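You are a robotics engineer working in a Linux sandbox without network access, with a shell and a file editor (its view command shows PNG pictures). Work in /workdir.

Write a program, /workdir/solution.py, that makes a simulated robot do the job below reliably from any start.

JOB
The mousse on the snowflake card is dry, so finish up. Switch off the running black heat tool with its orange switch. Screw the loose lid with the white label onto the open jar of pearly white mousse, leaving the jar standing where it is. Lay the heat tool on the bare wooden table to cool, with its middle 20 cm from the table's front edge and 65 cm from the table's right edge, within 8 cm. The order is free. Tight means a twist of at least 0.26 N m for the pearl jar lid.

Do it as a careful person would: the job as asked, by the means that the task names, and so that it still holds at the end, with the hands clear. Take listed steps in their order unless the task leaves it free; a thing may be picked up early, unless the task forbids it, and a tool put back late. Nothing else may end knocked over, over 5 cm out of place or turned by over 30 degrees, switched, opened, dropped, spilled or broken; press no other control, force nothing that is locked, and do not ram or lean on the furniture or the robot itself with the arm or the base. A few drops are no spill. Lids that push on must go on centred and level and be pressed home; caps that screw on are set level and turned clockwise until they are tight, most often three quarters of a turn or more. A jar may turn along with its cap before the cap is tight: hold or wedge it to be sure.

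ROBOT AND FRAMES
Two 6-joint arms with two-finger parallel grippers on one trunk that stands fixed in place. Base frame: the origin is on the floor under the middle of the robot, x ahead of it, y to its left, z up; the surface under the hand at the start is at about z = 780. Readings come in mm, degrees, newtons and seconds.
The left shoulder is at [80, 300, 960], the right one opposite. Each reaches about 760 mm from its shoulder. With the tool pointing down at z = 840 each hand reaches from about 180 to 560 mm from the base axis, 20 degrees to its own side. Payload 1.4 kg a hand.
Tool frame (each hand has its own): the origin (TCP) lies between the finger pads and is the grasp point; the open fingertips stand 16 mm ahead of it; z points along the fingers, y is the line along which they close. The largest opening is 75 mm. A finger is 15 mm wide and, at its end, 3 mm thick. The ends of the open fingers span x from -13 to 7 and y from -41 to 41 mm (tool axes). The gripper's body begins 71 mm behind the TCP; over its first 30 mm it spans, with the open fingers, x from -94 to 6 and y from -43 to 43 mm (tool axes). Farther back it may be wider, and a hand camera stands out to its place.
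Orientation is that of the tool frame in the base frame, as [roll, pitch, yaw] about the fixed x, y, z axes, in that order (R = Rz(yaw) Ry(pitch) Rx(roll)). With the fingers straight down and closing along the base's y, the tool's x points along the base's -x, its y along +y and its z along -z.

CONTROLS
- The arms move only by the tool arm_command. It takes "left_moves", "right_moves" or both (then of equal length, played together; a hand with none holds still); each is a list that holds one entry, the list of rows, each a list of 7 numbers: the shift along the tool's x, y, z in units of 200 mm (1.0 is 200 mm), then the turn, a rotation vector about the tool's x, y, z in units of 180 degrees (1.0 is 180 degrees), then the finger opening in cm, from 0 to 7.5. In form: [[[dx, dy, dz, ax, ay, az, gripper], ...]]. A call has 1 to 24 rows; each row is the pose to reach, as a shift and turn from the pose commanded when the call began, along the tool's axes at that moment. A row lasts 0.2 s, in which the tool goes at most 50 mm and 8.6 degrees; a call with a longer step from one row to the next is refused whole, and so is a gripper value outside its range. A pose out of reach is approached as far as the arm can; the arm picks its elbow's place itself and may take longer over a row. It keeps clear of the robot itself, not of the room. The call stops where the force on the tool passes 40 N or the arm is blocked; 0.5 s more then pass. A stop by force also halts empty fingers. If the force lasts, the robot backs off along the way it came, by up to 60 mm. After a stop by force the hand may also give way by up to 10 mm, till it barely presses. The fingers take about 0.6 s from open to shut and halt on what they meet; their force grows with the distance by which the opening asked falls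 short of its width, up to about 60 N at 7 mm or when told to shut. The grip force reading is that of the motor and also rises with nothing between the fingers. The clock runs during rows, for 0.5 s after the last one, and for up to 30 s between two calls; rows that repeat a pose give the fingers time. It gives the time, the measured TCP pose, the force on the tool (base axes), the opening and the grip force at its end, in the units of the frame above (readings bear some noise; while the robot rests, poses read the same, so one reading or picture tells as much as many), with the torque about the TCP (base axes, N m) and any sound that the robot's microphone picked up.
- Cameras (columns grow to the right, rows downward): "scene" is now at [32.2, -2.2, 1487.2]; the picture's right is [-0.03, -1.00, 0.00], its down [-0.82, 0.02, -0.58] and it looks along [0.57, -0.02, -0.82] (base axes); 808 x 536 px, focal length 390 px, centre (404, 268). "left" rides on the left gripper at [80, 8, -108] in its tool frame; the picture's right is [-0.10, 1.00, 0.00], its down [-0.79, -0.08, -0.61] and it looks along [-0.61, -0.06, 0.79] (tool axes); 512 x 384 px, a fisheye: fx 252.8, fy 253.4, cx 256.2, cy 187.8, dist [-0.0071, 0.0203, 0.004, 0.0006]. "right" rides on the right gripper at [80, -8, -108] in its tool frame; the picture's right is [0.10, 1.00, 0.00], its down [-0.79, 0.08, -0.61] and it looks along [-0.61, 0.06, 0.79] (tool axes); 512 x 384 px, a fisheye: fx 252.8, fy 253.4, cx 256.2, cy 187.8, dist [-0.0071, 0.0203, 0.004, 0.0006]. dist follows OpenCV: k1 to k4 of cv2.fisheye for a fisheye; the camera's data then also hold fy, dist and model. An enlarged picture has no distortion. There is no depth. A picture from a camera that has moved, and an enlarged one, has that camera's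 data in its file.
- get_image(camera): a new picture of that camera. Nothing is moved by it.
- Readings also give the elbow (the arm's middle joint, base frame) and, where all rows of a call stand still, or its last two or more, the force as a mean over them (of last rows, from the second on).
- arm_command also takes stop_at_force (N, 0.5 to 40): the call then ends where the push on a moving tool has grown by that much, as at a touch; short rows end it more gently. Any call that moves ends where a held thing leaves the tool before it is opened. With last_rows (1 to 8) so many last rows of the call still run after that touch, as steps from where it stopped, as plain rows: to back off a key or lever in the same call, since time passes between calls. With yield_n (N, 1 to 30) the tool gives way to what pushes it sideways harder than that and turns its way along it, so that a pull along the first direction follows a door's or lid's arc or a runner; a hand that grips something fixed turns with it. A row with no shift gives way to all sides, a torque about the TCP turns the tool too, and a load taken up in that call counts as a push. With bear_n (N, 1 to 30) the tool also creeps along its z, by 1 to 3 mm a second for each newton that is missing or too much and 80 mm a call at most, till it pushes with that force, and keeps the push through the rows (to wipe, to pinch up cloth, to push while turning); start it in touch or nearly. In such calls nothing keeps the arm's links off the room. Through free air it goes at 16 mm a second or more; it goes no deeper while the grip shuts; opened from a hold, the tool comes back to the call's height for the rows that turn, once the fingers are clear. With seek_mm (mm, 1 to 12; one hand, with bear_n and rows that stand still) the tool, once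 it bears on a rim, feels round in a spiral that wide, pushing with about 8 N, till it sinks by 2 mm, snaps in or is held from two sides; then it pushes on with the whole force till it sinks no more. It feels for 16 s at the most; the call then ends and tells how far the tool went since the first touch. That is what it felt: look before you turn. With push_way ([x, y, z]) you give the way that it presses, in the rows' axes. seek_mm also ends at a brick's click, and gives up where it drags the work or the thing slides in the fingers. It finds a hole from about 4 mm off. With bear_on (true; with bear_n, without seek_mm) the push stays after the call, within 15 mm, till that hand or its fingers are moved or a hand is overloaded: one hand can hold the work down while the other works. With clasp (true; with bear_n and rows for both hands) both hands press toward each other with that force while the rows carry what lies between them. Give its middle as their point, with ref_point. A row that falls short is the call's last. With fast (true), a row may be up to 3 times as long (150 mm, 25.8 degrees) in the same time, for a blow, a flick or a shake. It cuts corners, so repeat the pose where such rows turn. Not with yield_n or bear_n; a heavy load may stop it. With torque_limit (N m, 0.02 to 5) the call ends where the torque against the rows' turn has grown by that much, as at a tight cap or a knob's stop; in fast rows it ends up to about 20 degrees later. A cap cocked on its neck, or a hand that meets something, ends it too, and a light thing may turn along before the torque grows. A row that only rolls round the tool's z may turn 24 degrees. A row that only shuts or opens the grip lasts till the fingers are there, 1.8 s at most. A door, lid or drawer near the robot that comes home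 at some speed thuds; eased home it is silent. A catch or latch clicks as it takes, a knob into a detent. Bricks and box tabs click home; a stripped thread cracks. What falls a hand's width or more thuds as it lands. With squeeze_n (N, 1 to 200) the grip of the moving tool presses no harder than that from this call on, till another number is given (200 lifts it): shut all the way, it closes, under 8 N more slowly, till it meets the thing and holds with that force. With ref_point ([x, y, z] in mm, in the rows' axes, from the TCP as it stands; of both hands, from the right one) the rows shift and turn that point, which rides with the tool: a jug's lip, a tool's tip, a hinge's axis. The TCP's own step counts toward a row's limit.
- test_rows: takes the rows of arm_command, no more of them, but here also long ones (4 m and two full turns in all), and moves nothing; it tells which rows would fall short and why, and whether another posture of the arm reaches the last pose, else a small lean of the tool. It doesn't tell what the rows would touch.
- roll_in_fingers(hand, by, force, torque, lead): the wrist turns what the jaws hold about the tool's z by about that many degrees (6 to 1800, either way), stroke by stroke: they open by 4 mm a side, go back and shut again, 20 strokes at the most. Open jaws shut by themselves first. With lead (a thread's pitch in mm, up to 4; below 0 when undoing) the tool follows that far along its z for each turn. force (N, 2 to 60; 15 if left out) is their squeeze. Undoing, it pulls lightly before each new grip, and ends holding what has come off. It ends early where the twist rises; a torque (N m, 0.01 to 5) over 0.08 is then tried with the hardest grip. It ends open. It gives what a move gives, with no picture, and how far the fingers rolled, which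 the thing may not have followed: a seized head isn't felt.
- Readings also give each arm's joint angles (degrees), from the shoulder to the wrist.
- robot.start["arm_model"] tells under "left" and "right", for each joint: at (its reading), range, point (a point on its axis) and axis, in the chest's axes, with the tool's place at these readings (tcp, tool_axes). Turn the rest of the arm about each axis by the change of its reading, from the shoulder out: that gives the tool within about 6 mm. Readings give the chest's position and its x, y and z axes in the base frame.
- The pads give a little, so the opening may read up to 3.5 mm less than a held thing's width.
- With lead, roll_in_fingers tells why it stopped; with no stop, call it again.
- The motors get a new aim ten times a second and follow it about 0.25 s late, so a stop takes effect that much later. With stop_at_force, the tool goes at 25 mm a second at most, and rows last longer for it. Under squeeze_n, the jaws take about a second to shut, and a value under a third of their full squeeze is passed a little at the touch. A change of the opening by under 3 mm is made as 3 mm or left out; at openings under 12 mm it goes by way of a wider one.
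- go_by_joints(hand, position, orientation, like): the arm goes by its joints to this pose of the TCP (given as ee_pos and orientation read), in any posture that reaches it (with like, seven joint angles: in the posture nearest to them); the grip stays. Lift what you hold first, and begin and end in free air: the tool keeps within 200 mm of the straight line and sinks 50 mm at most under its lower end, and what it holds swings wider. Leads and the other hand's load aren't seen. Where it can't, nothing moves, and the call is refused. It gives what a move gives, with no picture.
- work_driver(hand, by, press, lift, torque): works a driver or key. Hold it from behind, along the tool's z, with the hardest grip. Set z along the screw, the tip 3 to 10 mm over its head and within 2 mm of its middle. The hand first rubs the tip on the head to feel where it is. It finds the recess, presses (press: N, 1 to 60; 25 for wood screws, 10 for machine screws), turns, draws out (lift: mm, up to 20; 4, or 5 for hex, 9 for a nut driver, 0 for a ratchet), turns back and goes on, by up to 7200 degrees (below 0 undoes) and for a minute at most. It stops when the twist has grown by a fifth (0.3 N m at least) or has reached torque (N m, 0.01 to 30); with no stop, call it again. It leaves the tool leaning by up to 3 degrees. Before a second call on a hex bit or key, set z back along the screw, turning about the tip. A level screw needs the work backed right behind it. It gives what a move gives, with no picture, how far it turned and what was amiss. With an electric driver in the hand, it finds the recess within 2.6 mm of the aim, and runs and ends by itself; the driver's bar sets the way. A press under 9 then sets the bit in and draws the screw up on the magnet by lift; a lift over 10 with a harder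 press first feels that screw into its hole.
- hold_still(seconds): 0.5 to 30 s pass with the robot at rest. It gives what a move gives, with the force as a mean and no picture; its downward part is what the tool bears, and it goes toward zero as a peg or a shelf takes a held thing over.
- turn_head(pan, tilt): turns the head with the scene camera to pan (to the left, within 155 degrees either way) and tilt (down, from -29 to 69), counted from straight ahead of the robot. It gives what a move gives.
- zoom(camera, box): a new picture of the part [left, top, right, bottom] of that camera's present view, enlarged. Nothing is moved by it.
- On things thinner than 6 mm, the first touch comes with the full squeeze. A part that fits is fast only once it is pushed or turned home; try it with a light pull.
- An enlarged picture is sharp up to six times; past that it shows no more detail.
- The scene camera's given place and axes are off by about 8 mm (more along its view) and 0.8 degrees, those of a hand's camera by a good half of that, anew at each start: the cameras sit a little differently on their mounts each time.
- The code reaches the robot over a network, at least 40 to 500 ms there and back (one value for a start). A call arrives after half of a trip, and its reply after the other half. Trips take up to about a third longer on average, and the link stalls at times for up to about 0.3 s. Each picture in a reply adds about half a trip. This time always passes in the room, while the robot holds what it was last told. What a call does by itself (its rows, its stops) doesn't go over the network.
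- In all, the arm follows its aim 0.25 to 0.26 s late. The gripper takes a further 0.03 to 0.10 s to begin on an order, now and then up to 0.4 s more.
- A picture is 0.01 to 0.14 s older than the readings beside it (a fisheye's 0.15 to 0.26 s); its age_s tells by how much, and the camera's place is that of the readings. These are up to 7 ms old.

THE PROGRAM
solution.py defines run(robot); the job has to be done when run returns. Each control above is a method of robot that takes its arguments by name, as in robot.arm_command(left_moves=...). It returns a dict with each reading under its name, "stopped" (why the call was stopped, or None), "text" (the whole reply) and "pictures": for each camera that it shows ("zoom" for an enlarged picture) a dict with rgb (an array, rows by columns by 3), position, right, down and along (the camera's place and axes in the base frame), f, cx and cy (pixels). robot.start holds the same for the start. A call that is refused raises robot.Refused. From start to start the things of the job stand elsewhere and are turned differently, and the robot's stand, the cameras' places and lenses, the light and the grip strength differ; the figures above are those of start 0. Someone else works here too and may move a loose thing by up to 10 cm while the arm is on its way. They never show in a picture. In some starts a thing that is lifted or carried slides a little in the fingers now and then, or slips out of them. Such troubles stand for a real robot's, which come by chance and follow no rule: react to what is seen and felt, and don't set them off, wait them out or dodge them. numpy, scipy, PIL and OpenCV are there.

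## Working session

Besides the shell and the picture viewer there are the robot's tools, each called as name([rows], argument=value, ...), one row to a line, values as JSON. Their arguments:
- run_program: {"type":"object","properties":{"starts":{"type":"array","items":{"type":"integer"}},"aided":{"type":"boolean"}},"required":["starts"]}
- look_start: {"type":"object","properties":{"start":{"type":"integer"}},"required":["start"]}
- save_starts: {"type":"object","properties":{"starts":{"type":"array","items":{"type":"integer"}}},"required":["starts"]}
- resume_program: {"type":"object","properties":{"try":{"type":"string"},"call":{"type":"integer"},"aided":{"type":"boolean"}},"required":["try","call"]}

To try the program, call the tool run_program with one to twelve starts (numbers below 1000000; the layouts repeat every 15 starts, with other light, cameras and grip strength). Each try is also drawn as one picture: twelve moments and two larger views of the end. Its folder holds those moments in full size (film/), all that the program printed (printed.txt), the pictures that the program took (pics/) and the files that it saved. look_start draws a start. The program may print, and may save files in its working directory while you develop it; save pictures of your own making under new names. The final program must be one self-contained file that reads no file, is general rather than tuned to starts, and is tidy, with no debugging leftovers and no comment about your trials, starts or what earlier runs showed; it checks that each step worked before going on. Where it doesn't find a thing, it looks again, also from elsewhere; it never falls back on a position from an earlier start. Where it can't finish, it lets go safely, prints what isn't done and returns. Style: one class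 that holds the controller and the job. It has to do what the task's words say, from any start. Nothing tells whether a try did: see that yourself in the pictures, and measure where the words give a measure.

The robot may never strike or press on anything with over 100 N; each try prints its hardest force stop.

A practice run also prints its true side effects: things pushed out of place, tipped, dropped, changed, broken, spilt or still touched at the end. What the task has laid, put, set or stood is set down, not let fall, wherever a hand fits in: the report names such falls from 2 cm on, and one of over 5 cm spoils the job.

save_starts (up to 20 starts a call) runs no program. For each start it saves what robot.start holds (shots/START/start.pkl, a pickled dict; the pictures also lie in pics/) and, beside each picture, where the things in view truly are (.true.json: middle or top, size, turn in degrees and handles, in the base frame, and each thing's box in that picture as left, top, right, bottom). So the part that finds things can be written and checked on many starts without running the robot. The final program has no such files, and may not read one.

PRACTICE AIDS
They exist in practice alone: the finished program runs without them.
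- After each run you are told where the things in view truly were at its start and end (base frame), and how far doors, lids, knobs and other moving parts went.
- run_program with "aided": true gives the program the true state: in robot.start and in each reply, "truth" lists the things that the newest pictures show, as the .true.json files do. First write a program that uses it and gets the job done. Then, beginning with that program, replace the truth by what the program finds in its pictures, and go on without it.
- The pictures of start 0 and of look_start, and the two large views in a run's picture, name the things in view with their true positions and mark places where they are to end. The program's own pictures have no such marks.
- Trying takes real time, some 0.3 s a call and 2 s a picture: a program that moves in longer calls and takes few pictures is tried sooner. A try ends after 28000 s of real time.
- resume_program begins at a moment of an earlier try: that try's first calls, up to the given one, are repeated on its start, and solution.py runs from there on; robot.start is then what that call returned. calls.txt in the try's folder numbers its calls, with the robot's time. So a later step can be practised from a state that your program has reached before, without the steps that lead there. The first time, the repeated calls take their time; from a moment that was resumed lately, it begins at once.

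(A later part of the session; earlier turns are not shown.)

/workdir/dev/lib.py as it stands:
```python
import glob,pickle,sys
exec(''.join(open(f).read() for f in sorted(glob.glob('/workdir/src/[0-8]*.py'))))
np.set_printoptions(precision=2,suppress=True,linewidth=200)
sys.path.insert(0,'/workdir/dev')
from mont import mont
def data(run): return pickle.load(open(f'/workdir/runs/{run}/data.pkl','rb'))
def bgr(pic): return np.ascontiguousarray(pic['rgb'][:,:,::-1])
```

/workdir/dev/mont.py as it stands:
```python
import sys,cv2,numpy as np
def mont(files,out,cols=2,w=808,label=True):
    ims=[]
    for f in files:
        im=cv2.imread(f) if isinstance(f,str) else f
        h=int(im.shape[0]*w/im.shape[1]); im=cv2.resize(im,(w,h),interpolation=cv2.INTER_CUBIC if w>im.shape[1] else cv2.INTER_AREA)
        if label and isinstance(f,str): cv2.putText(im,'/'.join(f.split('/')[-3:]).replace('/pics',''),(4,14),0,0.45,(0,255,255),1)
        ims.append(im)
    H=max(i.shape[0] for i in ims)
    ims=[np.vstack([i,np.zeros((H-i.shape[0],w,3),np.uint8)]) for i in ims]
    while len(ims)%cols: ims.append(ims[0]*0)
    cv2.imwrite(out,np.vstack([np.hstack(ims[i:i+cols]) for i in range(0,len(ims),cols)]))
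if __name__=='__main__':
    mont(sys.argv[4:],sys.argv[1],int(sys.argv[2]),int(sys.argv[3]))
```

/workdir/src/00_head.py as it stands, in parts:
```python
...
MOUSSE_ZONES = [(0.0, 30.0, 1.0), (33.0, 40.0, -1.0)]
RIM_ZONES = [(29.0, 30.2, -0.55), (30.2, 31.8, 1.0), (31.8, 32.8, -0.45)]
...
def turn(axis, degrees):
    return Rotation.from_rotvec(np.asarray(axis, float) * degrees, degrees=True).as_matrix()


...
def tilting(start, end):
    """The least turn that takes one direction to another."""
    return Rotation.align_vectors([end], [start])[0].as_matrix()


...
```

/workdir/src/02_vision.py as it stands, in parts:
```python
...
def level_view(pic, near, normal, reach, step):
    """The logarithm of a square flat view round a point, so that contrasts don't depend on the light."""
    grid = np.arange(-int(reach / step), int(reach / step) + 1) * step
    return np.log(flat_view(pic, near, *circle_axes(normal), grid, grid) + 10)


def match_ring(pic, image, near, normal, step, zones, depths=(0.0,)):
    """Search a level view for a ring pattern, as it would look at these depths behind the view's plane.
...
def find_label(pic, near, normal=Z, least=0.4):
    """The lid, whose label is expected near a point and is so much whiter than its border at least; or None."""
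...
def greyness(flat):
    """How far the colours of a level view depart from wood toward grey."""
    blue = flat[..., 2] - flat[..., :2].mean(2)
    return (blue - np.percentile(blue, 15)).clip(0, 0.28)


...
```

```bash
cd /workdir && cut -c1-230 runs/032_start10/log.txt | tail -120; cat dev/t_rim.py; ls runs/032_start10 runs/032_start10/pics | head -70
```

```text
   grasp left [-23.4  10. ]
    lid [392.4 148.4 793.7] [-3.3  1.9] rel [23.  -3.9 78.2]
    lid [389.1 148.2 794.2] [-3.2  2.2] rel [28.1 -0.9 28.8]
    lid [387.7 150.2 795.4] [-3.1  2.3] rel [23.   1.2  0.8]
    lid [388.2 151.  795.4] [-3.2  2.3] rel [19.8  1.1  2.5]
grip l t 27.7 [386.4 151.9 801.7] F [ 2.7 -1.2 -0.3] T [-5.  2. -4.] w 71.9 lid [389, 159, 787] -89.0 0 jar [413, -17, 795] -124.0 0 
    lid [387.9 151.2 797. ] [-3.2  2.2] rel [-0.4 -0.   4.9]
    offset [20.  -6.7 68.2] true [15.  -3.  51.2] held [-0.5  0.   4.9] [-10.1  -0.1]
Trouble: the hand's camera doesn't show the lid and the jar
grip l t 60.9 [376.9 156.5 799.8] F [ 0.1 -0.6  5.2] T [16. -6.  4.] w 74.8 lid [380, 163, 787] -89.0 0 jar [413, -16, 795] -123.0 0 
   grasp left [-23.5  10. ]
    lid [382.5 152.3 793.7] [-3.3  1.8] rel [22.6 -7.7 77.9]
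    lid [379. 152. 795.] [-3.2  2.3] rel [26.6 -2.1 24.5]
    lid [377.1 152.6 794.7] [-3.1  2.4] rel [23.6  0.4  2.2]
grip l t 87.4 [375.5 152.8 801.6] F [ 3.5 -1.  -0.3] T [ 0.  2. -4.] w 71.7 lid [378, 162, 787] -88.0 0 jar [413, -16, 795] -123.0 0 
    lid [376.5 152.3 796.8] [-3.2  2.4] rel [0.  0.  4.9]
Trouble: the hand's camera doesn't show the lid and the jar
grip l t 116.8 [370.3 154.6 799.7] F [-1.3  0.5  4.3] T [15.  9.  1.] w 75.0 lid [372, 162, 787] -88.0 0 jar [413, -16, 795] -123.0 0 
   grasp left [-24.2  10. ]
    lid [374.8 150.6 793.6] [-3.3  1.9] rel [24.7 -6.6 78.2]
    lid [371.4 150.2 794.3] [-3.2  2.3] rel [30.1 -2.3 28.9]
    lid [369.5 151.1 794.5] [-3.1  2.4] rel [21.8  0.2  1.1]
grip l t 144.1 [361.  155.9 800.8] F [ 0.7 -0.5  0.6] T [ 3.  1. -5.] w 71.7 lid [370, 160, 787] -86.0 0 jar [413, -16, 795] -123.0 0 
    lid [368.4 152.6 796.5] [-3.2  2.2] rel [-7.1  0.   5.9]
    offset [16.4 -1.9 53.7] true [16.  -4.  53.2] held [-7.2  0.1  5.8] [-8.2 -0.1]
    offset [ 15.8 -14.2  58.2] true [ 15.  -16.   57.2] held [-7.1  0.7  5.9] [-8.2 -0.2]
   seat [405.4 -31.  831.2] table 6.674673809464139
      true [-10.8  -2.8  -0.8] tilts 8 0 jar [413. -16.] F [-4.8 -0.   0.8]   hook [-11.4   0.2  -1. ]
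      true [-10.1  -2.2  -0.8] tilts 8 0 jar [412. -15.] F [-3.4  0.3  1.8]   hook [-12.4   0.4  -1.2]
      true [-5.2 -3.2 -0.8] tilts 6 0 jar [417. -19.] F [-6.7  0.4  1.1]   hook [-0.2  1.  -1.1]
p0 0.01 up [-2.6  3.2] l t 172.0 [405.  -31.2 831.4] F [ 1.9 -2.3  9. ] T [  0. -23.   2.] w 71.7 lid [417, -23, 817] -103.0 0 jar [420, -22, 795] -132.0 0 
      true [-1.6 -2.7  0.2] tilts 0 0 jar [420. -22.] F [ 2.9 -0.5  9. ]   hook [ 8.   0.2 -4. ]
Trouble: the left hand was stopped: stopped in row 3 (left hand): the force on the tool passed its limit at 40 N (the readings are from after the stop); the commanded pose is now the measured one
grip l t 182.4 [406.4 -30.2 823. ] F [-1.5  1.7  2.8] T [-1.  5.  0.] w 75.0 lid [418, -21, 809] -108.0 0 jar [418, -21, 795] -133.0 0 
    lid [416.5 -17.4 816.2] [ 0.8 -1.2] rel [22.1  3.3 56.8]
   yaws right [143.] 15
    lid [415.3 -18.7 816.1] [ 0.7 -1.5] rel [25.3  0.5 28.4]
    lid [415.3 -18.6 815.9] [ 0.7 -1.4] rel [21.1  0.   2.8]
grip r t 227.4 [417.6 -19.9 822.4] F [-3.5 -2.   0.7] T [-6. -5.  1.] w 71.9 lid [419, -21, 809] -108.0 0 jar [419, -21, 795] -133.0 0 
    lid [417.1 -19.7 816.2] [ 0.6 -1.5] rel [0.8 0.2 6.2]
p0 0.03 up [ 2.1 -0.5] r t 230.5 [412.2 -21.5 811.8] F [-3.9 -3.  27.6] T [ 60. -79.   0.] w 71.9 lid [419, -21, 809] -108.0 0 jar [419, -21, 795] -133.0 0 
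p15 0.13 up [ 2.3 -0.4] r t 232.8 [411.2 -20.6 810.4] F [-3.4 -2.8 36.4] T [  67. -104.   10.] w 71.9 lid [419, -21, 809] -123.0 0 jar [419, -21, 795] -133.0 0 
p15 0.08 up [ 2.2 -0.3] r t 235.2 [411.3 -20.4 810.4] F [-2.3 -2.2 35.6] T [ 12. -44.   7.] w 71.9 lid [419, -21, 809] -137.0 0 jar [419, -21, 795] -133.0 0 
p15 0.12 up [ 2.2 -0.1] r t 237.5 [411.4 -20.1 810.3] F [-3.9 -3.7 35.5] T [ 23. -55.  11.] w 71.9 lid [419, -21, 809] -151.0 0 jar [419, -21, 795] -133.0 0 
p15 0.16 up [2.2 0. ] r t 239.9 [411.7 -20.2 810.3] F [ 0.  -0.7 35.1] T [  3. -15.  16.] w 71.9 lid [419, -21, 809] -165.0 0 jar [419, -21, 795] -133.0 0 
p15 0.15 up [ 2.2 -0. ] r t 242.1 [411.6 -19.8 810.3] F [ 2.4  0.7 35.6] T [ 0. 14. 15.] w 71.9 lid [419, -21, 808] -179.0 0 jar [419, -21, 795] -133.0 0 
p15 0.11 up [ 2.2 -0.2] r t 244.5 [411.9 -20.  810.2] F [ 3.7  1.1 35.6] T [ 0.  6. 11.] w 71.9 lid [419, -21, 808] 167.0 0 jar [419, -21, 795] -133.0 0 
p15 0.14 up [ 2.2 -0.1] r t 246.8 [412.4 -20.1 810. ] F [ 1.5  0.1 35.5] T [ 8. -4. 14.] w 71.9 lid [419, -21, 808] 153.0 0 jar [419, -21, 795] -133.0 0 
p15 0.11 up [ 2.1 -0.2] r t 249.1 [412.8 -20.4 810. ] F [ 2.6  1.4 34.9] T [ 5. -3. 11.] w 71.9 lid [419, -21, 808] 140.0 0 jar [419, -21, 795] -133.0 0 
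p15 0.14 up [ 2.1 -0.2] r t 251.4 [413.  -21.1 809.7] F [-1.2 -1.8 34.5] T [ 10. -18.  13.] w 71.9 lid [419, -21, 808] 126.0 0 jar [419, -21, 795] -133.0 0 
p15 0.17 up [ 2.2 -0.2] r t 253.6 [413.2 -21.3 809.5] F [ 1.6  0.4 35.1] T [  6. -18.  17.] w 71.9 lid [419, -21, 808] 112.0 0 jar [419, -21, 795] -133.0 0 
p15 0.12 up [ 2.2 -0.3] r t 255.9 [413.3 -21.6 809.3] F [-0.7 -1.6 34.1] T [  8. -18.  12.] w 71.9 lid [419, -21, 808] 98.0 0 jar [419, -21, 795] -133.0 0 
p15 0.16 up [ 2.2 -0.3] r t 258.1 [412.8 -21.1 809.2] F [ 1.8 -0.3 35.5] T [ 11. -22.  15.] w 71.9 lid [419, -21, 807] 84.0 0 jar [419, -21, 795] -133.0 0 
p15 0.12 up [ 2.2 -0.3] r t 260.4 [412.8 -21.3 809.2] F [ 1.5 -0.2 34.9] T [ 37. -47.  10.] w 71.9 lid [419, -21, 807] 71.0 0 jar [419, -21, 795] -133.0 0 
p15 0.15 up [ 2.2 -0.3] r t 262.7 [412.6 -21.2 809. ] F [-0.8 -1.7 35.3] T [ 68. -89.  12.] w 71.9 lid [419, -21, 807] 57.0 0 jar [419, -21, 795] -133.0 0 
p15 0.12 up [ 2.3 -0.2] r t 265.0 [412.9 -21.7 808.9] F [-2.5 -2.9 34.2] T [  51. -105.    9.] w 71.9 lid [419, -21, 807] 43.0 0 jar [419, -21, 795] -133.0 0 
p-0 -0.02 up [ 1.1 -1.3] r t 267.6 [417.4 -18.7 819.8] F [-4.5 -4.2  2.6] T [  8. -14.  -2.] w 71.9 lid [419, -21, 807] 43.0 0 jar [419, -21, 795] -133.0 0 
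grip r t 269.7 [418.2 -19.2 820.8] F [ 0.8  0.6 -0.1] T [-1. -1.  0.] w 75.0 lid [419, -21, 807] 43.0 0 jar [419, -21, 795] -133.0 0 
    lid [418.8 -20.4 815. ] [ 0.8 -1.6] rel [26.6  2.1 28.9]
   yaws right [113.] 13
    lid [416.3 -19.3 813.2] [ 0.7 -1.4] rel [23.8  0.3 30.7]
    lid [416.4 -18.9 814.1] [ 0.6 -1.4] rel [19.7 -0.4  0.2]
grip r t 302.6 [419.1 -19.8 822. ] F [-1.3 -1.  -0.2] T [-1.  2.  2.] w 71.9 lid [420, -21, 808] 41.0 0 jar [420, -21, 796] -134.0 0 
    lid [418.1 -17.8 815.3] [ 0.2 -1.6] rel [-0.8  0.2  7.1]
p0 -0.00 up [ 1.3 -0.9] r t 305.8 [414.2 -21.5 814.4] F [ 3.1  2.  27.9] T [-44.  69.   2.] w 71.9 lid [420, -21, 807] 41.0 0 jar [420, -21, 795] -134.0 0 
p15 0.09 up [ 1.9 -0.7] r t 308.1 [411.8 -22.3 809.1] F [ 4.7  2.6 34.6] T [-32.  81.  11.] w 71.9 lid [419, -21, 807] 27.0 0 jar [420, -21, 795] -135.0 0 
p15 0.11 up [ 1.8 -1.1] r t 310.4 [411.3 -22.  808.7] F [ 6.   2.6 36.5] T [-1. 68. 12.] w 71.9 lid [420, -21, 807] 12.0 0 jar [420, -21, 795] -135.0 0 
p15 0.24 up [ 1.6 -1.4] r t 312.7 [411.3 -22.4 808.7] F [ 3.5  0.9 35.4] T [10. 33. 24.] w 71.9 lid [419, -22, 807] -1.0 0 jar [420, -22, 795] -135.0 0 
p15 0.42 up [ 1.4 -1.2] r t 314.9 [410.6 -22.8 808.8] F [ 2.9  0.6 35.4] T [11.  6. 42.] w 71.9 lid [418, -22, 806] -13.0 0 jar [418, -22, 795] -139.0 0 
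p5 0.41 up [ 1.4 -1. ] r t 317.2 [410.1 -22.7 808.9] F [ 1.6 -0.6 35. ] T [18.  1. 41.] w 71.9 lid [418, -22, 806] -15.0 0 jar [418, -22, 795] -141.0 0 
p5 0.40 up [ 1.4 -1. ] r t 319.5 [410.  -23.2 808.8] F [ 0.6 -1.1 34.5] T [17. -5. 40.] w 71.9 lid [418, -22, 806] -17.0 0 jar [418, -22, 795] -143.0 0 
p5 0.43 up [ 1.4 -0.9] r t 321.8 [409.6 -23.7 808.8] F [ 0.8 -0.8 34.5] T [22. -5. 42.] w 71.9 lid [417, -22, 806] -20.0 0 jar [417, -22, 795] -145.0 0 
p5 0.47 up [ 1.4 -0.8] r t 324.0 [409.3 -23.6 808.7] F [ 1.6 -0.2 35.5] T [ 19. -10.  46.] w 71.9 lid [417, -22, 806] -22.0 0 jar [417, -22, 795] -146.0 0 
p5 0.35 up [ 1.3 -0.8] r t 326.3 [408.5 -23.8 808.8] F [ 3.3  1.2 35.3] T [13. -4. 35.] w 71.9 lid [416, -22, 806] -24.0 0 jar [416, -22, 795] -149.0 0 
p-3 -0.09 up [ 0. -2.] r t 329.0 [415.  -22.1 819.9] F [3.3 3.1 2.9] T [-9.  3. -9.] w 71.9 lid [417, -22, 806] -22.0 0 jar [417, -22, 795] -147.0 0 
grip r t 330.6 [414.9 -21.6 820.3] F [ 0.3  0.1 -0.3] T [ 2.  2. -2.] w 75.0 lid [417, -22, 806] -22.0 0 jar [417, -22, 795] -147.0 0 
import sys; sys.path.insert(0,'dev')
from lib import *
import glob
out=[]
for run in sys.argv[1:]:
  for d in data(run):
    if d['tag']!='look_at_mouth': continue
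    pic=d['pic']; p,R=d['poses'][d['camera']]
    top=p+R@[-1,0,6]; lean=np.degrees(np.arccos(-R[2,2])); up=R@turn(Y,18 if lean>14.5 else 10)@(-Z)
    lid=find_label(pic,top,up)
    if lid is None: print(run,'no label'); continue
    rim=2*d['point']-lid.top; far=np.linalg.norm((rim-lid.top)[:2])>25
    flat=greyness(level_view(pic,rim,lid.up,100,1.0)); c,near=match_ring(pic,flat,rim,lid.up,1.0,MOUSSE_ZONES)[0]
    f=level_view(pic,near,lid.up,48,0.25)[...,2]; f=np.minimum(f,np.percentile(f,99))
    c2,ce=match_ring(pic,f,near,lid.up,0.25,RIM_ZONES,np.arange(-14,14.5,0.7))[0]
    tr=np.array(d['truth']['pearl jar lid']['centre'])-d['truth']['pearl mousse jar']['centre']-[0,0,21.75] if d['truth'] else None
    if far:
        print(run,round(c,3),round(c2,3),lid.top-ce-[0,0,13.5],tr)
        out.append(cv2.cvtColor(((f-f.min())/(f.max()-f.min())*255).astype(np.uint8),cv2.COLOR_GRAY2BGR))
mont(out[:12],'/tmp/m.png',4,380)
runs/032_start10:
calls.txt
data.pkl
film
film.png
log.txt
pics
printed.txt
solution.py

runs/032_start10/pics:
000_left.json
000_left.png
000_right.json
000_right.png
000_scene.json
000_scene.png
005_scene.json
005_scene.png
006_zoom.json
006_zoom.png
008_scene.json
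008_scene.png
009_zoom.json
009_zoom.png
011_zoom.json
011_zoom.png
014_zoom.json
014_zoom.png
016_zoom.json
016_zoom.png
020_zoom.json
020_zoom.png
023_zoom.json
023_zoom.png
027_zoom.json
027_zoom.png
032_zoom.json
032_zoom.png
034_zoom.json
034_zoom.png
055_scene.json
055_scene.png
056_zoom.json
056_zoom.png
058_scene.json
058_scene.png
059_zoom.json
059_zoom.png
061_zoom.json
061_zoom.png
065_zoom.json
065_zoom.png
070_zoom.json
070_zoom.png
073_zoom.json
073_zoom.png
078_zoom.json
078_zoom.png
098_scene.json
098_scene.png
099_zoom.json
099_zoom.png
101_scene.json
101_scene.png
102_zoom.json
102_zoom.png
104_zoom.json
104_zoom.png
107_zoom.json
```

```bash
cd /workdir && cat > /tmp/a.py <<'E'
import sys; sys.path.insert(0,'dev')
from lib import *
out=[]
for run in ['032_start10','032_start2','032_start23','032_start13','032_start7']:
  for d in data(run):
    if d['tag']=='look_at_mouth': out.append(bgr(d['pic'])); print(run, d['pic']['rgb'].shape)
mont(out[:12],'/tmp/m.png',4,400)
E
python3 /tmp/a.py; grep -n -B3 -A3 "stopped" runs/032_start10/calls.txt | cut -c1-300 | head -30; cat runs/032_start10/printed.txt
```

```text
032_start10 (512, 512, 3)
032_start10 (512, 512, 3)
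032_start10 (512, 512, 3)
032_start10 (512, 512, 3)
032_start10 (512, 512, 3)
032_start2 (512, 512, 3)
032_start2 (512, 512, 3)
032_start23 (512, 512, 3)
032_start23 (512, 512, 3)
032_start13 (512, 512, 3)
032_start7 (512, 512, 3)
032_start7 (512, 512, 3)
   grasp left [-23.4  10. ]
Trouble: the hand's camera doesn't show the lid and the jar
   grasp left [-23.5  10. ]
Trouble: the hand's camera doesn't show the lid and the jar
   grasp left [-24.2  10. ]
Trouble: the left hand was stopped: stopped in row 3 (left hand): the force on the tool passed its limit at 40 N (the readings are from after the stop); the commanded pose is now the measured one True
```

View /tmp/m.png

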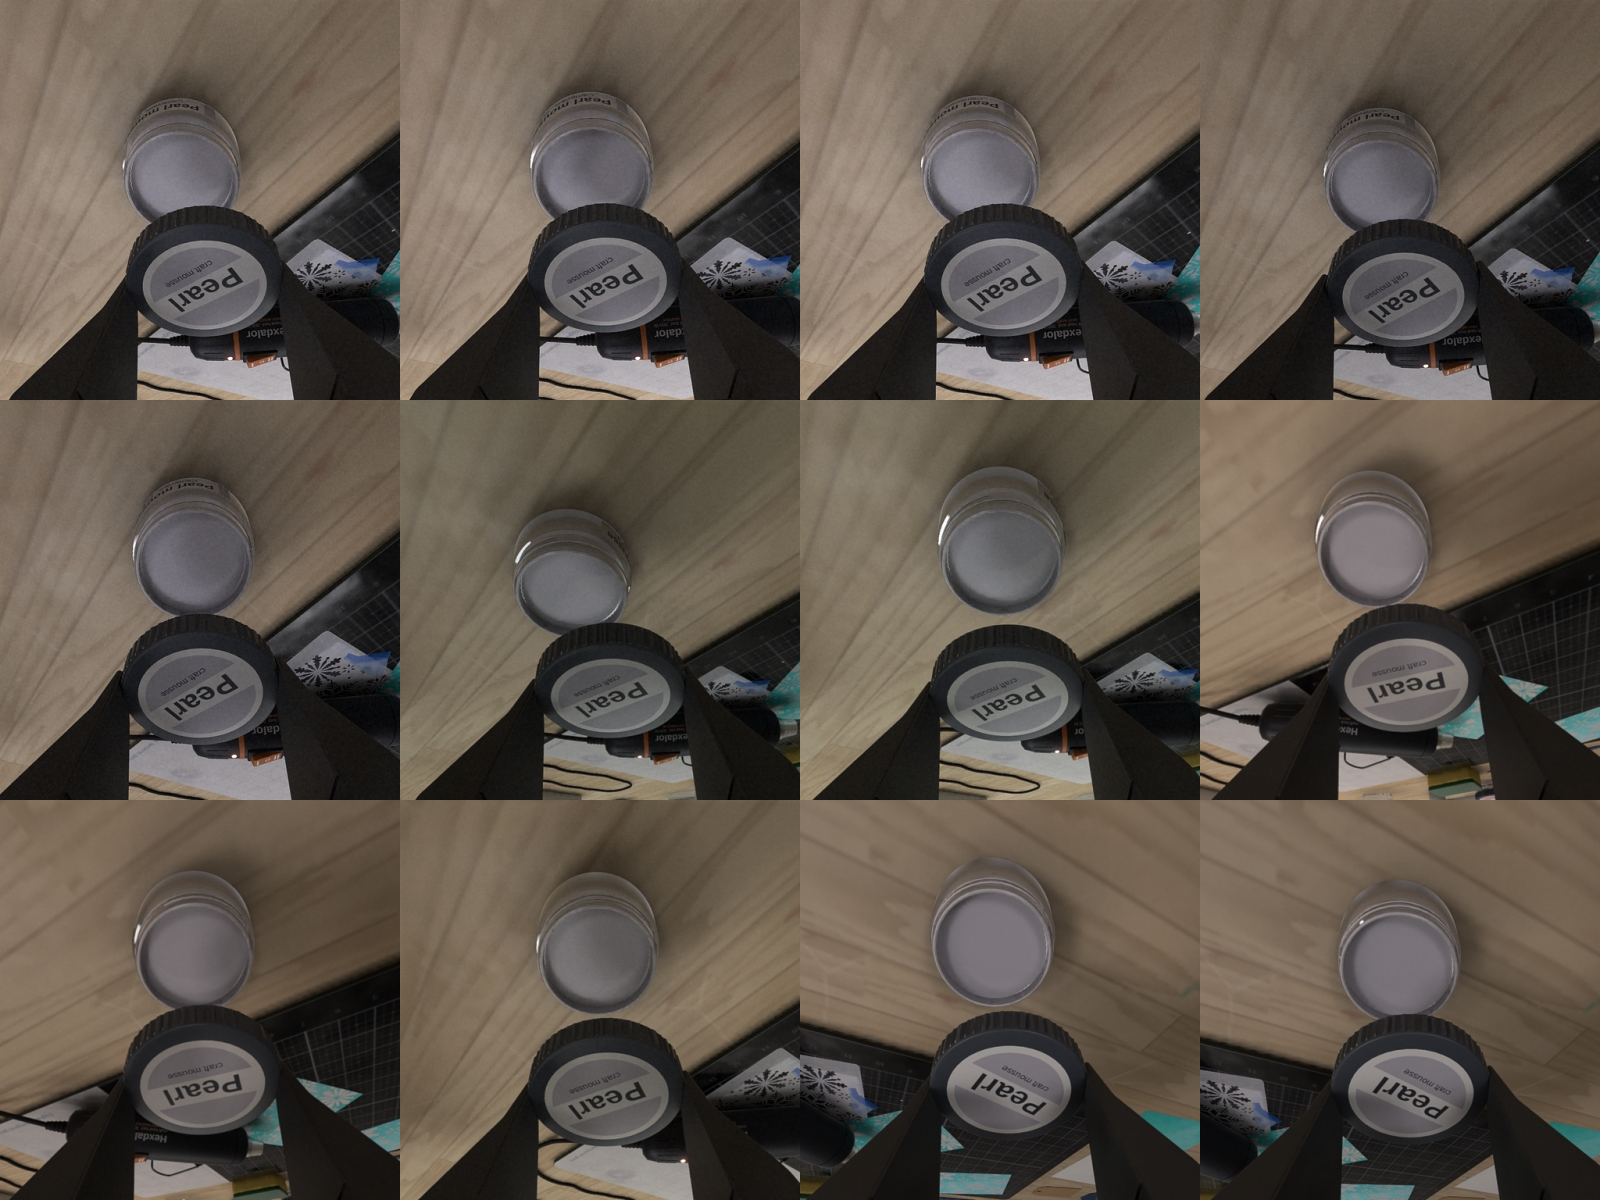

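```bash
cd /workdir && for s in 2 23 13 7; do echo == $s; grep -A9 "   seat" runs/032_start$s/log.txt | cut -c1-190; done
```

```text
== 2
   seat [416.1 -72.2 830.5] table 4.844100302844936
      true [-7.9 -1.7 -2.8] tilts 9 0 jar [420. -60.] F [-0.1 -1.1  3.1]   hook [-8.3 -0.1 -2.5]
      true [-7.9 -1.7 -2.8] tilts 9 0 jar [420. -60.] F [-3.7  0.2  2.6]   hook [-8.8 -1.2 -2.7]
      true [ 0.7 -0.7 -3.8] tilts 8 0 jar [422. -63.] F [-5.6 -0.6  0.7]   hook [ 4.1  0.1 -3.3]
p0 0.03 up [-0.3  3.5] l t 54.0 [415.8 -73.9 824.7] F [-2.9  2.9  6.7] T [-17.  -5.   3.] w 72.1 lid [424, -67, 810] -107.0 1 jar [424, -67, 795] 141.0 0 
      true [ 0.   0.  -6.8] tilts 1 0 jar [424. -67.] F [-4.1  0.3  6.7]   hook [  7.6  -1.9 -10.4]
p20 0.13 up [-0.1  3.9] l t 56.1 [416.7 -73.8 822.6] F [-0.8  0.9 13.2] T [-4. 12. 12.] w 72.1 lid [425, -67, 809] -126.0 0 jar [425, -67, 795] 139.0 0 
p0 -0.01 up [-0.6  4.1] l t 58.0 [418.1 -73.9 826.4] F [0.5 0.3 1.6] T [-8.  7. -2.] w 72.1 lid [425, -67, 809] -126.0 0 jar [425, -67, 795] 139.0 0 
grip l t 59.0 [419.3 -75.  826.3] F [ 2.1 -1.7  1.2] T [ 1. 10.  2.] w 75.1 lid [425, -67, 809] -126.0 0 jar [425, -67, 795] 139.0 0 
== 23
   seat [478.4  98.1 820. ] table -1.6260711083448314
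      true [-9.5 -0.7 -1.8] tilts 8 0 jar [477.  96.] F [ 1.  -0.4  3.3]   hook [-10.7  -0.1  -1.5]
      true [-9.5 -0.8 -1.8] tilts 8 0 jar [477.  96.] F [-2.7  0.2  2.4]   hook [-10.9  -0.5  -1.6]
      true [-3.2 -0.2 -3.8] tilts 7 0 jar [480.  94.] F [-5.5  0.1  0.8]   hook [-0.1  0.4 -3.4]
p0 -0.01 up [2.6 0.7] l t 54.5 [481.3  95.9 819.4] F [-2.8  1.5  7.7] T [-15. -22.   0.] w 71.3 lid [482, 92, 809] -101.0 0 jar [482, 92, 795] -3.0 0 
      true [ 0.   0.  -7.8] tilts 0 0 jar [482.  92.] F [-3.2  0.3  7.7]   hook [ 5.1 -0.9 -6.4]
p20 0.13 up [2.7 0.9] l t 57.1 [480.8  95.4 818.1] F [ 1.9 -0.7 14.4] T [  3. -11.  13.] w 71.3 lid [482, 92, 809] -120.0 0 jar [482, 92, 795] -4.0 0 
p0 -0.03 up [2.4 0.9] l t 59.5 [481.9  95.3 819.9] F [-2.8  1.3  1. ] T [-11.   4.  -3.] w 71.3 lid [482, 92, 809] -120.0 0 jar [482, 92, 795] -4.0 0 
grip l t 60.7 [482.3  95.2 819.6] F [ 1.1 -0.8  0.9] T [ 1.  3. -4.] w 74.9 lid [482, 92, 809] -120.0 0 jar [482, 92, 795] -4.0 0 
== 13
   seat [365.3 -29.8 822.8] table 0.8609968060557094
      true [-8.5  1.1 -1.8] tilts 8 0 jar [361. -31.] F [0.1 0.3 2.1]   hook [-9.7 -0.3 -1.2]
      true [-9.2  0.4 -1.8] tilts 8 0 jar [361. -31.] F [ 0.6 -0.5  1.8]   hook [-10.2  -0.   -1.8]
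      true [ 1.4  0.1 -2.8] tilts 7 0 jar [362. -32.] F [-5.4 -0.4  1.1]   hook [ 1.2 -1.3 -2.7]
p0 -0.01 up [ 0.6 -0.7] l t 51.2 [365.9 -31.4 820.9] F [ 2.8 -3.5  8.9] T [-24.  -5.  -1.] w 71.9 lid [365, -34, 809] -115.0 0 jar [365, -34, 795] 49.0 0 
      true [ 0.   0.  -7.8] tilts 0 0 jar [365. -34.] F [ 4.4 -0.3  8.9]   hook [ 3.8 -0.7 -7.2]
p20 0.07 up [ 0.5 -0.3] l t 53.7 [366.8 -31.9 819.9] F [ 2.  -2.1 13.8] T [-17.  -7.   7.] w 71.9 lid [366, -34, 809] -133.0 0 jar [366, -34, 795] 47.0 0 
p0 -0.01 up [ 0.2 -0.2] l t 56.0 [367.6 -32.5 821.7] F [ 1.1 -0.8  1.6] T [-8. 11. -1.] w 71.9 lid [366, -34, 809] -133.0 0 jar [366, -34, 795] 47.0 0 
grip l t 57.2 [367.7 -32.5 821.6] F [ 1.7 -1.5  1.6] T [-1.  3.  3.] w 75.0 lid [367, -34, 809] -133.0 0 jar [367, -34, 795] 47.0 0 
== 7
   seat [432.5  67.  822.1] table -0.24048211104116035
      true [-10.5  -1.9  -0.8] tilts 8 0 jar [432.  69.] F [-0.1 -0.2  2.8]   hook [-11.1  -1.9   0. ]
      true [-10.8  -0.6  -1.8] tilts 8 0 jar [432.  69.] F [-0.8  2.5  1.7]   hook [-12.2  -0.1  -1.2]
      true [ 1.4  0.3 -1.8] tilts 8 0 jar [433.  69.] F [-3.   4.7  0.7]   hook [ 2.6  0.9 -1.5]
p0 -0.03 up [ 0.5 -0.4] l t 42.2 [436.3  68.9 819.9] F [-2.2  1.   6.7] T [ -8. -25.  -3.] w 71.6 lid [439, 70, 809] -100.0 0 jar [439, 70, 795] 81.0 0 
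      true [ 0.   0.  -7.8] tilts 0 0 jar [439.  70.] F [-1.4  2.   6.7]   hook [ 7.8 -0.5 -7.4]
p20 0.11 up [ 0.4 -0.1] l t 44.2 [437.6  70.4 818.7] F [ 0.9 -1.  13.4] T [  1. -13.  11.] w 71.6 lid [442, 72, 809] -119.0 0 jar [442, 72, 795] 76.0 0 
p0 0.03 up [0.2 0.2] l t 46.0 [438.4  70.3 820.7] F [-1.2  0.8  0.1] T [-3. -5.  3.] w 71.6 lid [442, 72, 809] -119.0 0 jar [442, 72, 795] 76.0 0 
grip l t 47.0 [438.5  70.4 820.8] F [-1.5  0.4 -0.1] T [2. 1. 4.] w 75.0 lid [442, 72, 809] -119.0 0 jar [442, 72, 795] 76.0 0 
```

```bash
cd /workdir && cat > dev/t_rim.py <<'E'
import sys; sys.path.insert(0,'dev')
from lib import *
import glob
out=[]
for run in sys.argv[1:]:
  for d in data(run):
    if d['tag']!='look_at_mouth': continue
    pic=d['pic']; p,R=d['poses'][d['camera']]
    top=p+R@[-1,0,6]; lean=np.degrees(np.arccos(-R[2,2])); up=R@turn(Y,10)@(-Z)
    lid=find_label(pic,top,up)
    if lid is None: print(run,'no label'); continue
    level=turn(R[:,1],8)@lid.up
    rim=2*d['point']-lid.top
    flat=greyness(level_view(pic,rim,level,100,1.0)); c,near=match_ring(pic,flat,rim,level,1.0,MOUSSE_ZONES)[0]
    f=level_view(pic,near,level,48,0.25)[...,2]; f=np.minimum(f,np.percentile(f,99))
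    res=match_ring(pic,f,near,level,0.25,RIM_ZONES,np.arange(-14,14.5,0.7)); c2,ce=res[0]
    other=[r[0] for r in res if abs(r[1][2]-ce[2])>5][0]
    tr=np.array(d['truth']['pearl jar lid']['centre'])-d['truth']['pearl mousse jar']['centre']-[0,0,21.75] if d['truth'] else None
    print(run,round(c,3),round(c2,3),round(other,3),(lid.top-ce)@tilting(Z,level)-[0,0,13.5],tr, np.degrees(level[:2]))
    out.append(cv2.cvtColor(((f-f.min())/(f.max()-f.min())*255).astype(np.uint8),cv2.COLOR_GRAY2BGR))
mont(out[:12],'/tmp/m.png',4,380)
E
python3 dev/t_rim.py 032_start10 032_start2 032_start23 032_start13 032_start7
```

```text
032_start10 0.126 0.092 0.064 [19.73 -6.63 68.3 ] [15.   -3.   51.25] [-2.09  3.16]
032_start10 0.107 0.084 0.063 [ 18.62 -13.03  63.41] [ 14.   -10.    42.25] [-2.56  3.32]
032_start10 0.124 0.086 0.064 [20.   -6.51 69.26] [15.   -2.   51.25] [-2.29  3.37]
032_start10 0.127 0.163 0.084 [16.6  -2.23 53.67] [16.   -4.   53.25] [-2.36  3.47]
032_start10 0.165 0.193 0.088 [ 15.94 -14.51  58.1 ] [ 15.   -16.    57.25] [-2.27  3.36]
032_start2 0.128 0.124 0.098 [17.96 18.98 57.9 ] [17.   11.   53.25] [-4.28  2.93]
032_start2 0.18 0.194 0.094 [ 13.24 -14.    57.87] [ 14.   -15.    57.25] [-0.49  3.75]
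032_start23 0.189 0.253 0.116 [22.58  5.71 65.35] [23.    5.   64.25] [1.99 0.4 ]
032_start23 0.173 0.201 0.088 [17.87 -7.9  57.62] [19.   -8.   57.25] [2.28 0.81]
032_start13 0.18 0.212 0.114 [ 15.38 -16.36  61.43] [ 17.   -16.    61.25] [-0.06 -0.71]
032_start7 0.213 0.288 0.118 [21.7  17.87 60.56] [23.   18.   60.25] [0.49 0.01]
032_start7 0.179 0.221 0.092 [16.74 13.09 54.64] [18.   13.   54.25] [ 1.12 -0.21]
```

View /tmp/m.png

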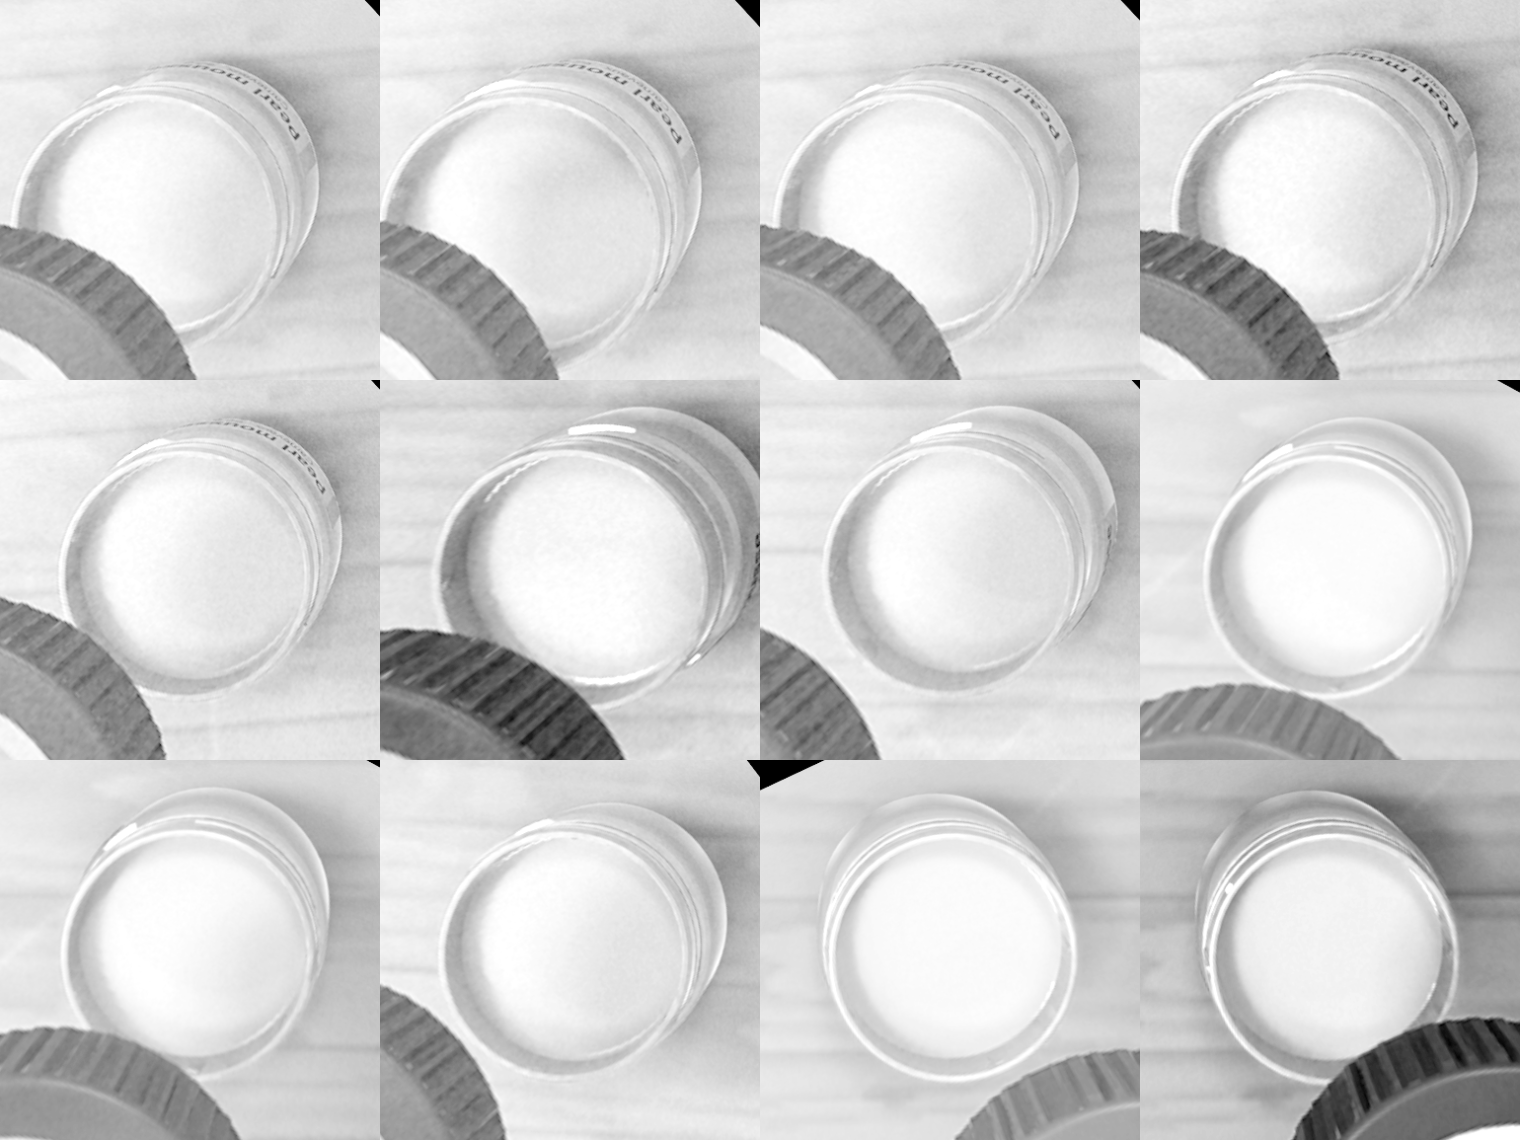

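```bash
cd /workdir && sed -i 's/level,48,0.25/level,55,0.25/' dev/t_rim.py && time python3 dev/t_rim.py 032_start10 032_start2 032_start23 032_start13 032_start7
```

```text
032_start10 0.126 0.139 0.092 [14.95 -0.17 51.5 ] [15.   -3.   51.25] [-2.09  3.16]
032_start10 0.107 0.084 0.076 [ 18.62 -13.03  63.41] [ 14.   -10.    42.25] [-2.56  3.32]
032_start10 0.124 0.142 0.086 [15.59 -0.54 51.76] [15.   -2.   51.25] [-2.29  3.37]
032_start10 0.127 0.163 0.084 [16.6  -2.23 53.67] [16.   -4.   53.25] [-2.36  3.47]
032_start10 0.165 0.193 0.088 [ 15.94 -14.51  58.1 ] [ 15.   -16.    57.25] [-2.27  3.36]
032_start2 0.128 0.124 0.098 [17.96 18.98 57.9 ] [17.   11.   53.25] [-4.28  2.93]
032_start2 0.18 0.194 0.094 [ 13.24 -14.    57.87] [ 14.   -15.    57.25] [-0.49  3.75]
032_start23 0.189 0.253 0.116 [22.58  5.71 65.35] [23.    5.   64.25] [1.99 0.4 ]
032_start23 0.173 0.201 0.096 [17.87 -7.9  57.62] [19.   -8.   57.25] [2.28 0.81]
032_start13 0.18 0.212 0.114 [ 15.38 -16.36  61.43] [ 17.   -16.    61.25] [-0.06 -0.71]
032_start7 0.213 0.284 0.117 [21.7  17.87 60.56] [23.   18.   60.25] [0.49 0.01]
032_start7 0.179 0.225 0.095 [16.74 13.09 54.64] [18.   13.   54.25] [ 1.12 -0.21]
real	0m4.237s
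user	0m4.342s
sys	0m0.112s
```

```bash
cd /workdir && python3 - <<'E'
import sys; sys.path.insert(0,'dev')
from lib import *
d=data('032_start10')[-1]
for k in ('pearl jar lid','pearl mousse jar'): print(d['truth'][k])
print(list(d['truth']))
E
tail -22 runs/032_start10/calls.txt | cut -c1-200; for r in 030_start8 030_start2 030_start12 028_start12; do echo $r; grep -E "^p(5|15) " runs/$r/log.txt | awk '{printf "%s:%s ", $1,$2}'; echo; grep -E "^p(5|15) " runs/$r/log.txt | tail -8 | cut -c1-170; done
```

```text
{'name': 'pearl jar lid', 'centre': [420.0, -21.0, 808.0], 'size': [73.0, 73.0, 14.0], 'yaw': 41.0, 'tilt': 0, 'foot_top_z': [801.0, 815.0]}
{'name': 'pearl mousse jar', 'centre': [420.0, -21.0, 796.0], 'size': [70.0, 70.0, 30.0], 'yaw': -134.0, 'tilt': 0, 'foot_top_z': [780.0, 811.0]}
['heat tool switch', 'pearl mousse jar', 'heat tool', 'craft table', 'pearl jar lid', 'craft spatula', 'plain teal card', 'heat tool cord', 'right tape strip', 'white card', 'wire stand', 'snowflake stencil', 'heat tool plug', 'left tape strip', 'teal snowflake card', 'far tape strip', 'glass craft mat', 'pale snowflake card']
264 312.7 s arm_command
265 312.9 s test_rows
266 314.9 s arm_command
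267 315.2 s test_rows
268 317.2 s arm_command
269 317.5 s test_rows
270 319.5 s arm_command
271 319.7 s test_rows
272 321.8 s arm_command
273 322.0 s test_rows
274 324.0 s arm_command
275 324.3 s test_rows
276 326.3 s arm_command
277 326.6 s test_rows
278 329.0 s arm_command
279 330.6 s arm_command
280 332.4 s arm_command
281 334.0 s arm_command
282 335.2 s arm_command
283 336.6 s arm_command
284 338.2 s arm_command
285 342.6 s arm_command
030_start8
p15:0.15 p15:0.17 p15:0.15 p15:0.16 p15:0.11 p15:0.10 p15:0.12 p15:0.07 p15:0.08 p15:0.03 p15:0.01 p15:0.04 p15:0.06 p15:0.04 p15:0.01 p15:0.15 p15:0.29 p5:0.38 p5:0.36 p5:0.41 p5:0.38 p5:0.43 
p15 0.01 up [ 3.8 -1.6] l t 120.8 [476.9  90.5 806.9] F [-1.5  0.7 35.1] T [ -68. -129.    5.] w 71.9 lid [484, 87, 807] 27.0 1 jar [484, 87, 796] -20.0 1 
p15 0.15 up [ 3.8 -0.8] l t 150.5 [475.3  92.1 809.2] F [ 5.1 -1.2 36.9] T [ -9. -24.  15.] w 71.7 lid [482, 88, 807] 11.0 0 jar [482, 88, 795] -22.0 0 
p15 0.29 up [ 3.6 -0.8] l t 152.3 [475.5  92.4 809.1] F [ 0.6  0.4 35.4] T [ -7. -32.  29.] w 71.7 lid [482, 88, 806] -2.0 0 jar [482, 88, 795] -22.0 0 
p5 0.38 up [ 3.6 -0.6] l t 154.2 [475.5  92.4 809.1] F [-2.4  1.8 34. ] T [-17. -54.  39.] w 71.7 lid [482, 88, 806] -5.0 0 jar [482, 88, 795] -22.0 0 
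p5 0.36 up [ 3.6 -0.7] l t 156.0 [475.5  92.5 809. ] F [-0.7  0.5 35.9] T [ -5. -42.  36.] w 71.7 lid [482, 88, 806] -7.0 0 jar [482, 88, 795] -22.0 0 
p5 0.41 up [ 3.7 -0.7] l t 157.9 [475.6  92.6 809. ] F [-0.9  0.6 35.3] T [-13. -58.  41.] w 71.7 lid [483, 88, 806] -9.0 0 jar [483, 88, 795] -22.0 0 
p5 0.38 up [ 3.8 -0.6] l t 159.7 [475.5  92.7 809. ] F [-0.7  0.7 35.2] T [-12. -55.  38.] w 71.7 lid [483, 88, 806] -11.0 0 jar [483, 88, 795] -23.0 0 
p5 0.43 up [ 3.8 -0.5] l t 161.5 [475.5  92.9 809. ] F [-2.5  1.6 34.8] T [-16. -51.  44.] w 71.7 lid [483, 88, 806] -14.0 0 jar [483, 88, 795] -24.0 0 
030_start2
p15:0.05 p15:0.06 p15:0.12 p15:0.07 p15:0.09 p15:0.08 p15:0.11 p15:0.05 p15:0.10 p15:0.11 p15:0.16 p15:0.14 p15:0.11 p15:0.12 p15:0.13 p15:0.07 p15:0.22 p5:0.30 p5:0.33 p5:0.36 p5:0.36 p5:0.41 
p15 0.13 up [-1.9  0.4] r t 124.5 [423.6 -60.  810.5] F [ 1.1  1.7 34.9] T [-75.  94.  11.] w 71.3 lid [429, -68, 807] 25.0 1 jar [429, -68, 795] 147.0 0 
p15 0.07 up [-1.7  0. ] r t 155.6 [422.8 -57.  809.2] F [-0.8 -0.5 36. ] T [-12.  17.   7.] w 71.3 lid [428, -68, 807] 11.0 0 jar [428, -68, 795] 147.0 0 
p15 0.22 up [-1.8  0.1] r t 157.6 [423.  -57.  809.1] F [ 1.7  0.5 36.3] T [-22.  70.  21.] w 71.3 lid [428, -68, 807] -3.0 0 jar [428, -68, 795] 147.0 0 
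p5 0.30 up [-1.7  0.1] r t 159.5 [423.3 -57.5 809. ] F [-3.2 -2.2 35. ] T [ 6.  9. 30.] w 71.3 lid [428, -68, 806] -6.0 0 jar [428, -68, 795] 147.0 0 
p5 0.33 up [-1.8  0.1] r t 161.4 [423.3 -57.4 809.2] F [ 3.4  1.6 36.3] T [-13.  62.  33.] w 71.3 lid [428, -68, 806] -9.0 0 jar [428, -68, 795] 147.0 0 
p5 0.36 up [-1.8  0.1] r t 163.3 [423.5 -57.9 809.4] F [ 1.9  1.4 35.3] T [-19.  39.  35.] w 71.3 lid [428, -68, 806] -11.0 0 jar [428, -68, 795] 147.0 0 
p5 0.36 up [-1.8  0.2] r t 165.3 [423.1 -57.7 809.5] F [ 1.  -0.5 34.3] T [ 2. 35. 36.] w 71.3 lid [428, -68, 806] -14.0 0 jar [428, -68, 795] 146.0 0 
p5 0.41 up [-1.8  0.1] r t 167.2 [423.  -58.1 809.4] F [ 2.2  1.1 35.3] T [-8. 38. 41.] w 71.3 lid [427, -69, 806] -17.0 0 jar [427, -69, 795] 144.0 0 
030_start12
p15:0.21 p15:0.19 p15:0.22 p15:0.20 p15:0.17 p15:0.15 p15:0.15 p15:0.10 p15:0.09 p15:0.10 p15:0.04 p15:0.01 p15:-0.02 p15:0.03 p15:0.01 p15:0.22 p15:0.31 p5:0.37 p5:0.40 p5:0.48 p5:0.48 p5:0.50 
p15 0.01 up [ 3.4 -3.6] l t 234.7 [351.4  69.3 810.9] F [ 2.1 -1.3 34.8] T [-44. -32.   2.] w 72.1 lid [353, 56, 807] 17.0 0 jar [353, 56, 795] -158.0 0 
p15 0.22 up [ 3.3 -3.6] l t 279.9 [349.1  64.1 810.8] F [ 3.2 -2.8 37.1] T [-12. -21.  21.] w 72.1 lid [352, 55, 807] 3.0 0 jar [352, 55, 795] -158.0 0 
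p15 0.31 up [ 3.2 -3.5] l t 282.3 [349.5  64.8 810.9] F [ 2.2 -2.6 35.8] T [ 21. -23.  29.] w 72.1 lid [352, 55, 807] -11.0 0 jar [352, 55, 795] -158.0 0 
p5 0.37 up [ 3.2 -3.4] l t 284.7 [349.2  64.7 810.9] F [ 1.6 -2.6 34.4] T [ 13. -25.  35.] w 72.1 lid [352, 55, 806] -13.0 0 jar [352, 55, 795] -158.0 0 
p5 0.40 up [ 3.1 -3.5] l t 287.2 [348.8  64.4 810.7] F [ 1.9 -2.4 34.9] T [ -8. -34.  39.] w 72.1 lid [352, 55, 806] -16.0 0 jar [352, 55, 795] -158.0 0 
p5 0.48 up [ 3.1 -3.5] l t 289.7 [348.6  64.2 810.7] F [ 1.8 -1.9 35.3] T [-13. -38.  47.] w 72.1 lid [352, 55, 806] -18.0 0 jar [352, 55, 795] -158.0 0 
p5 0.48 up [ 3.1 -3.5] l t 292.1 [348.5  64.5 810.7] F [ 1.9 -2.4 34.9] T [-10. -47.  46.] w 72.1 lid [352, 55, 806] -20.0 0 jar [352, 55, 795] -158.0 0 
p5 0.50 up [ 3.2 -3.4] l t 294.5 [348.6  64.9 810.7] F [ 1.2 -1.9 34.8] T [-21. -48.  48.] w 72.1 lid [352, 55, 806] -23.0 0 jar [352, 55, 795] -159.0 0 
028_start12
p15:0.21 p15:0.26 p15:0.20 p15:0.14 p15:0.15 p15:0.17 p15:0.15 p15:0.12 p15:0.08 p15:0.06 p15:0.04 p15:0.03 p15:0.03 p15:0.02 p15:-0.01 p15:0.20 p15:0.38 p5:0.46 p5:0.45 p5:0.42 p5:0.45 p5:0.43 
p15 -0.01 up [ 3.4 -3.9] l t 250.4 [305.2 107.5 811.5] F [-1.5  1.3 35.2] T [-82. -73.   0.] w 72.1 lid [306, 93, 807] 16.0 0 jar [306, 93, 795] -135.0 0 
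p15 0.20 up [ 3.4 -3.5] l t 294.1 [292.8 108.5 813.7] F [ 2.1 -2.6 35.8] T [  0. -39.  18.] w 71.8 lid [294, 98, 807] -5.0 0 jar [294, 98, 795] -142.0 0 
p15 0.38 up [ 3.4 -3.5] l t 296.5 [292.4 108.9 813.7] F [ 1.  -2.9 36.3] T [ 13. -43.  35.] w 71.8 lid [294, 98, 806] -17.0 0 jar [294, 98, 795] -142.0 0 
p5 0.46 up [ 3.5 -3.4] l t 298.9 [291.9 109.2 813.8] F [ 1.1 -2.5 35. ] T [  4. -49.  43.] w 71.8 lid [294, 98, 806] -19.0 0 jar [294, 98, 795] -143.0 0 
p5 0.45 up [ 3.5 -3.5] l t 301.4 [291.3 109.2 813.5] F [ 0.7 -1.6 34.4] T [ -8. -48.  43.] w 71.8 lid [293, 99, 806] -22.0 0 jar [293, 99, 795] -144.0 0 
p5 0.42 up [ 3.5 -3.4] l t 303.8 [291.  109.3 813.5] F [ 1.7 -2.5 35.3] T [ -8. -48.  40.] w 71.8 lid [293, 99, 806] -23.0 0 jar [293, 99, 795] -145.0 0 
p5 0.45 up [ 3.5 -3.5] l t 306.2 [290.6 109.5 813.7] F [ 2.4 -3.  35.6] T [  5. -34.  43.] w 71.8 lid [293, 99, 806] -25.0 0 jar [293, 99, 795] -146.0 0 
p5 0.43 up [ 3.5 -3.4] l t 308.6 [290.1 109.9 813.8] F [-0.3 -0.5 33.6] T [-18. -56.  41.] w 71.8 lid [292, 100, 806] -28.0 0 jar [292, 100, 795] -148.0 0 
```

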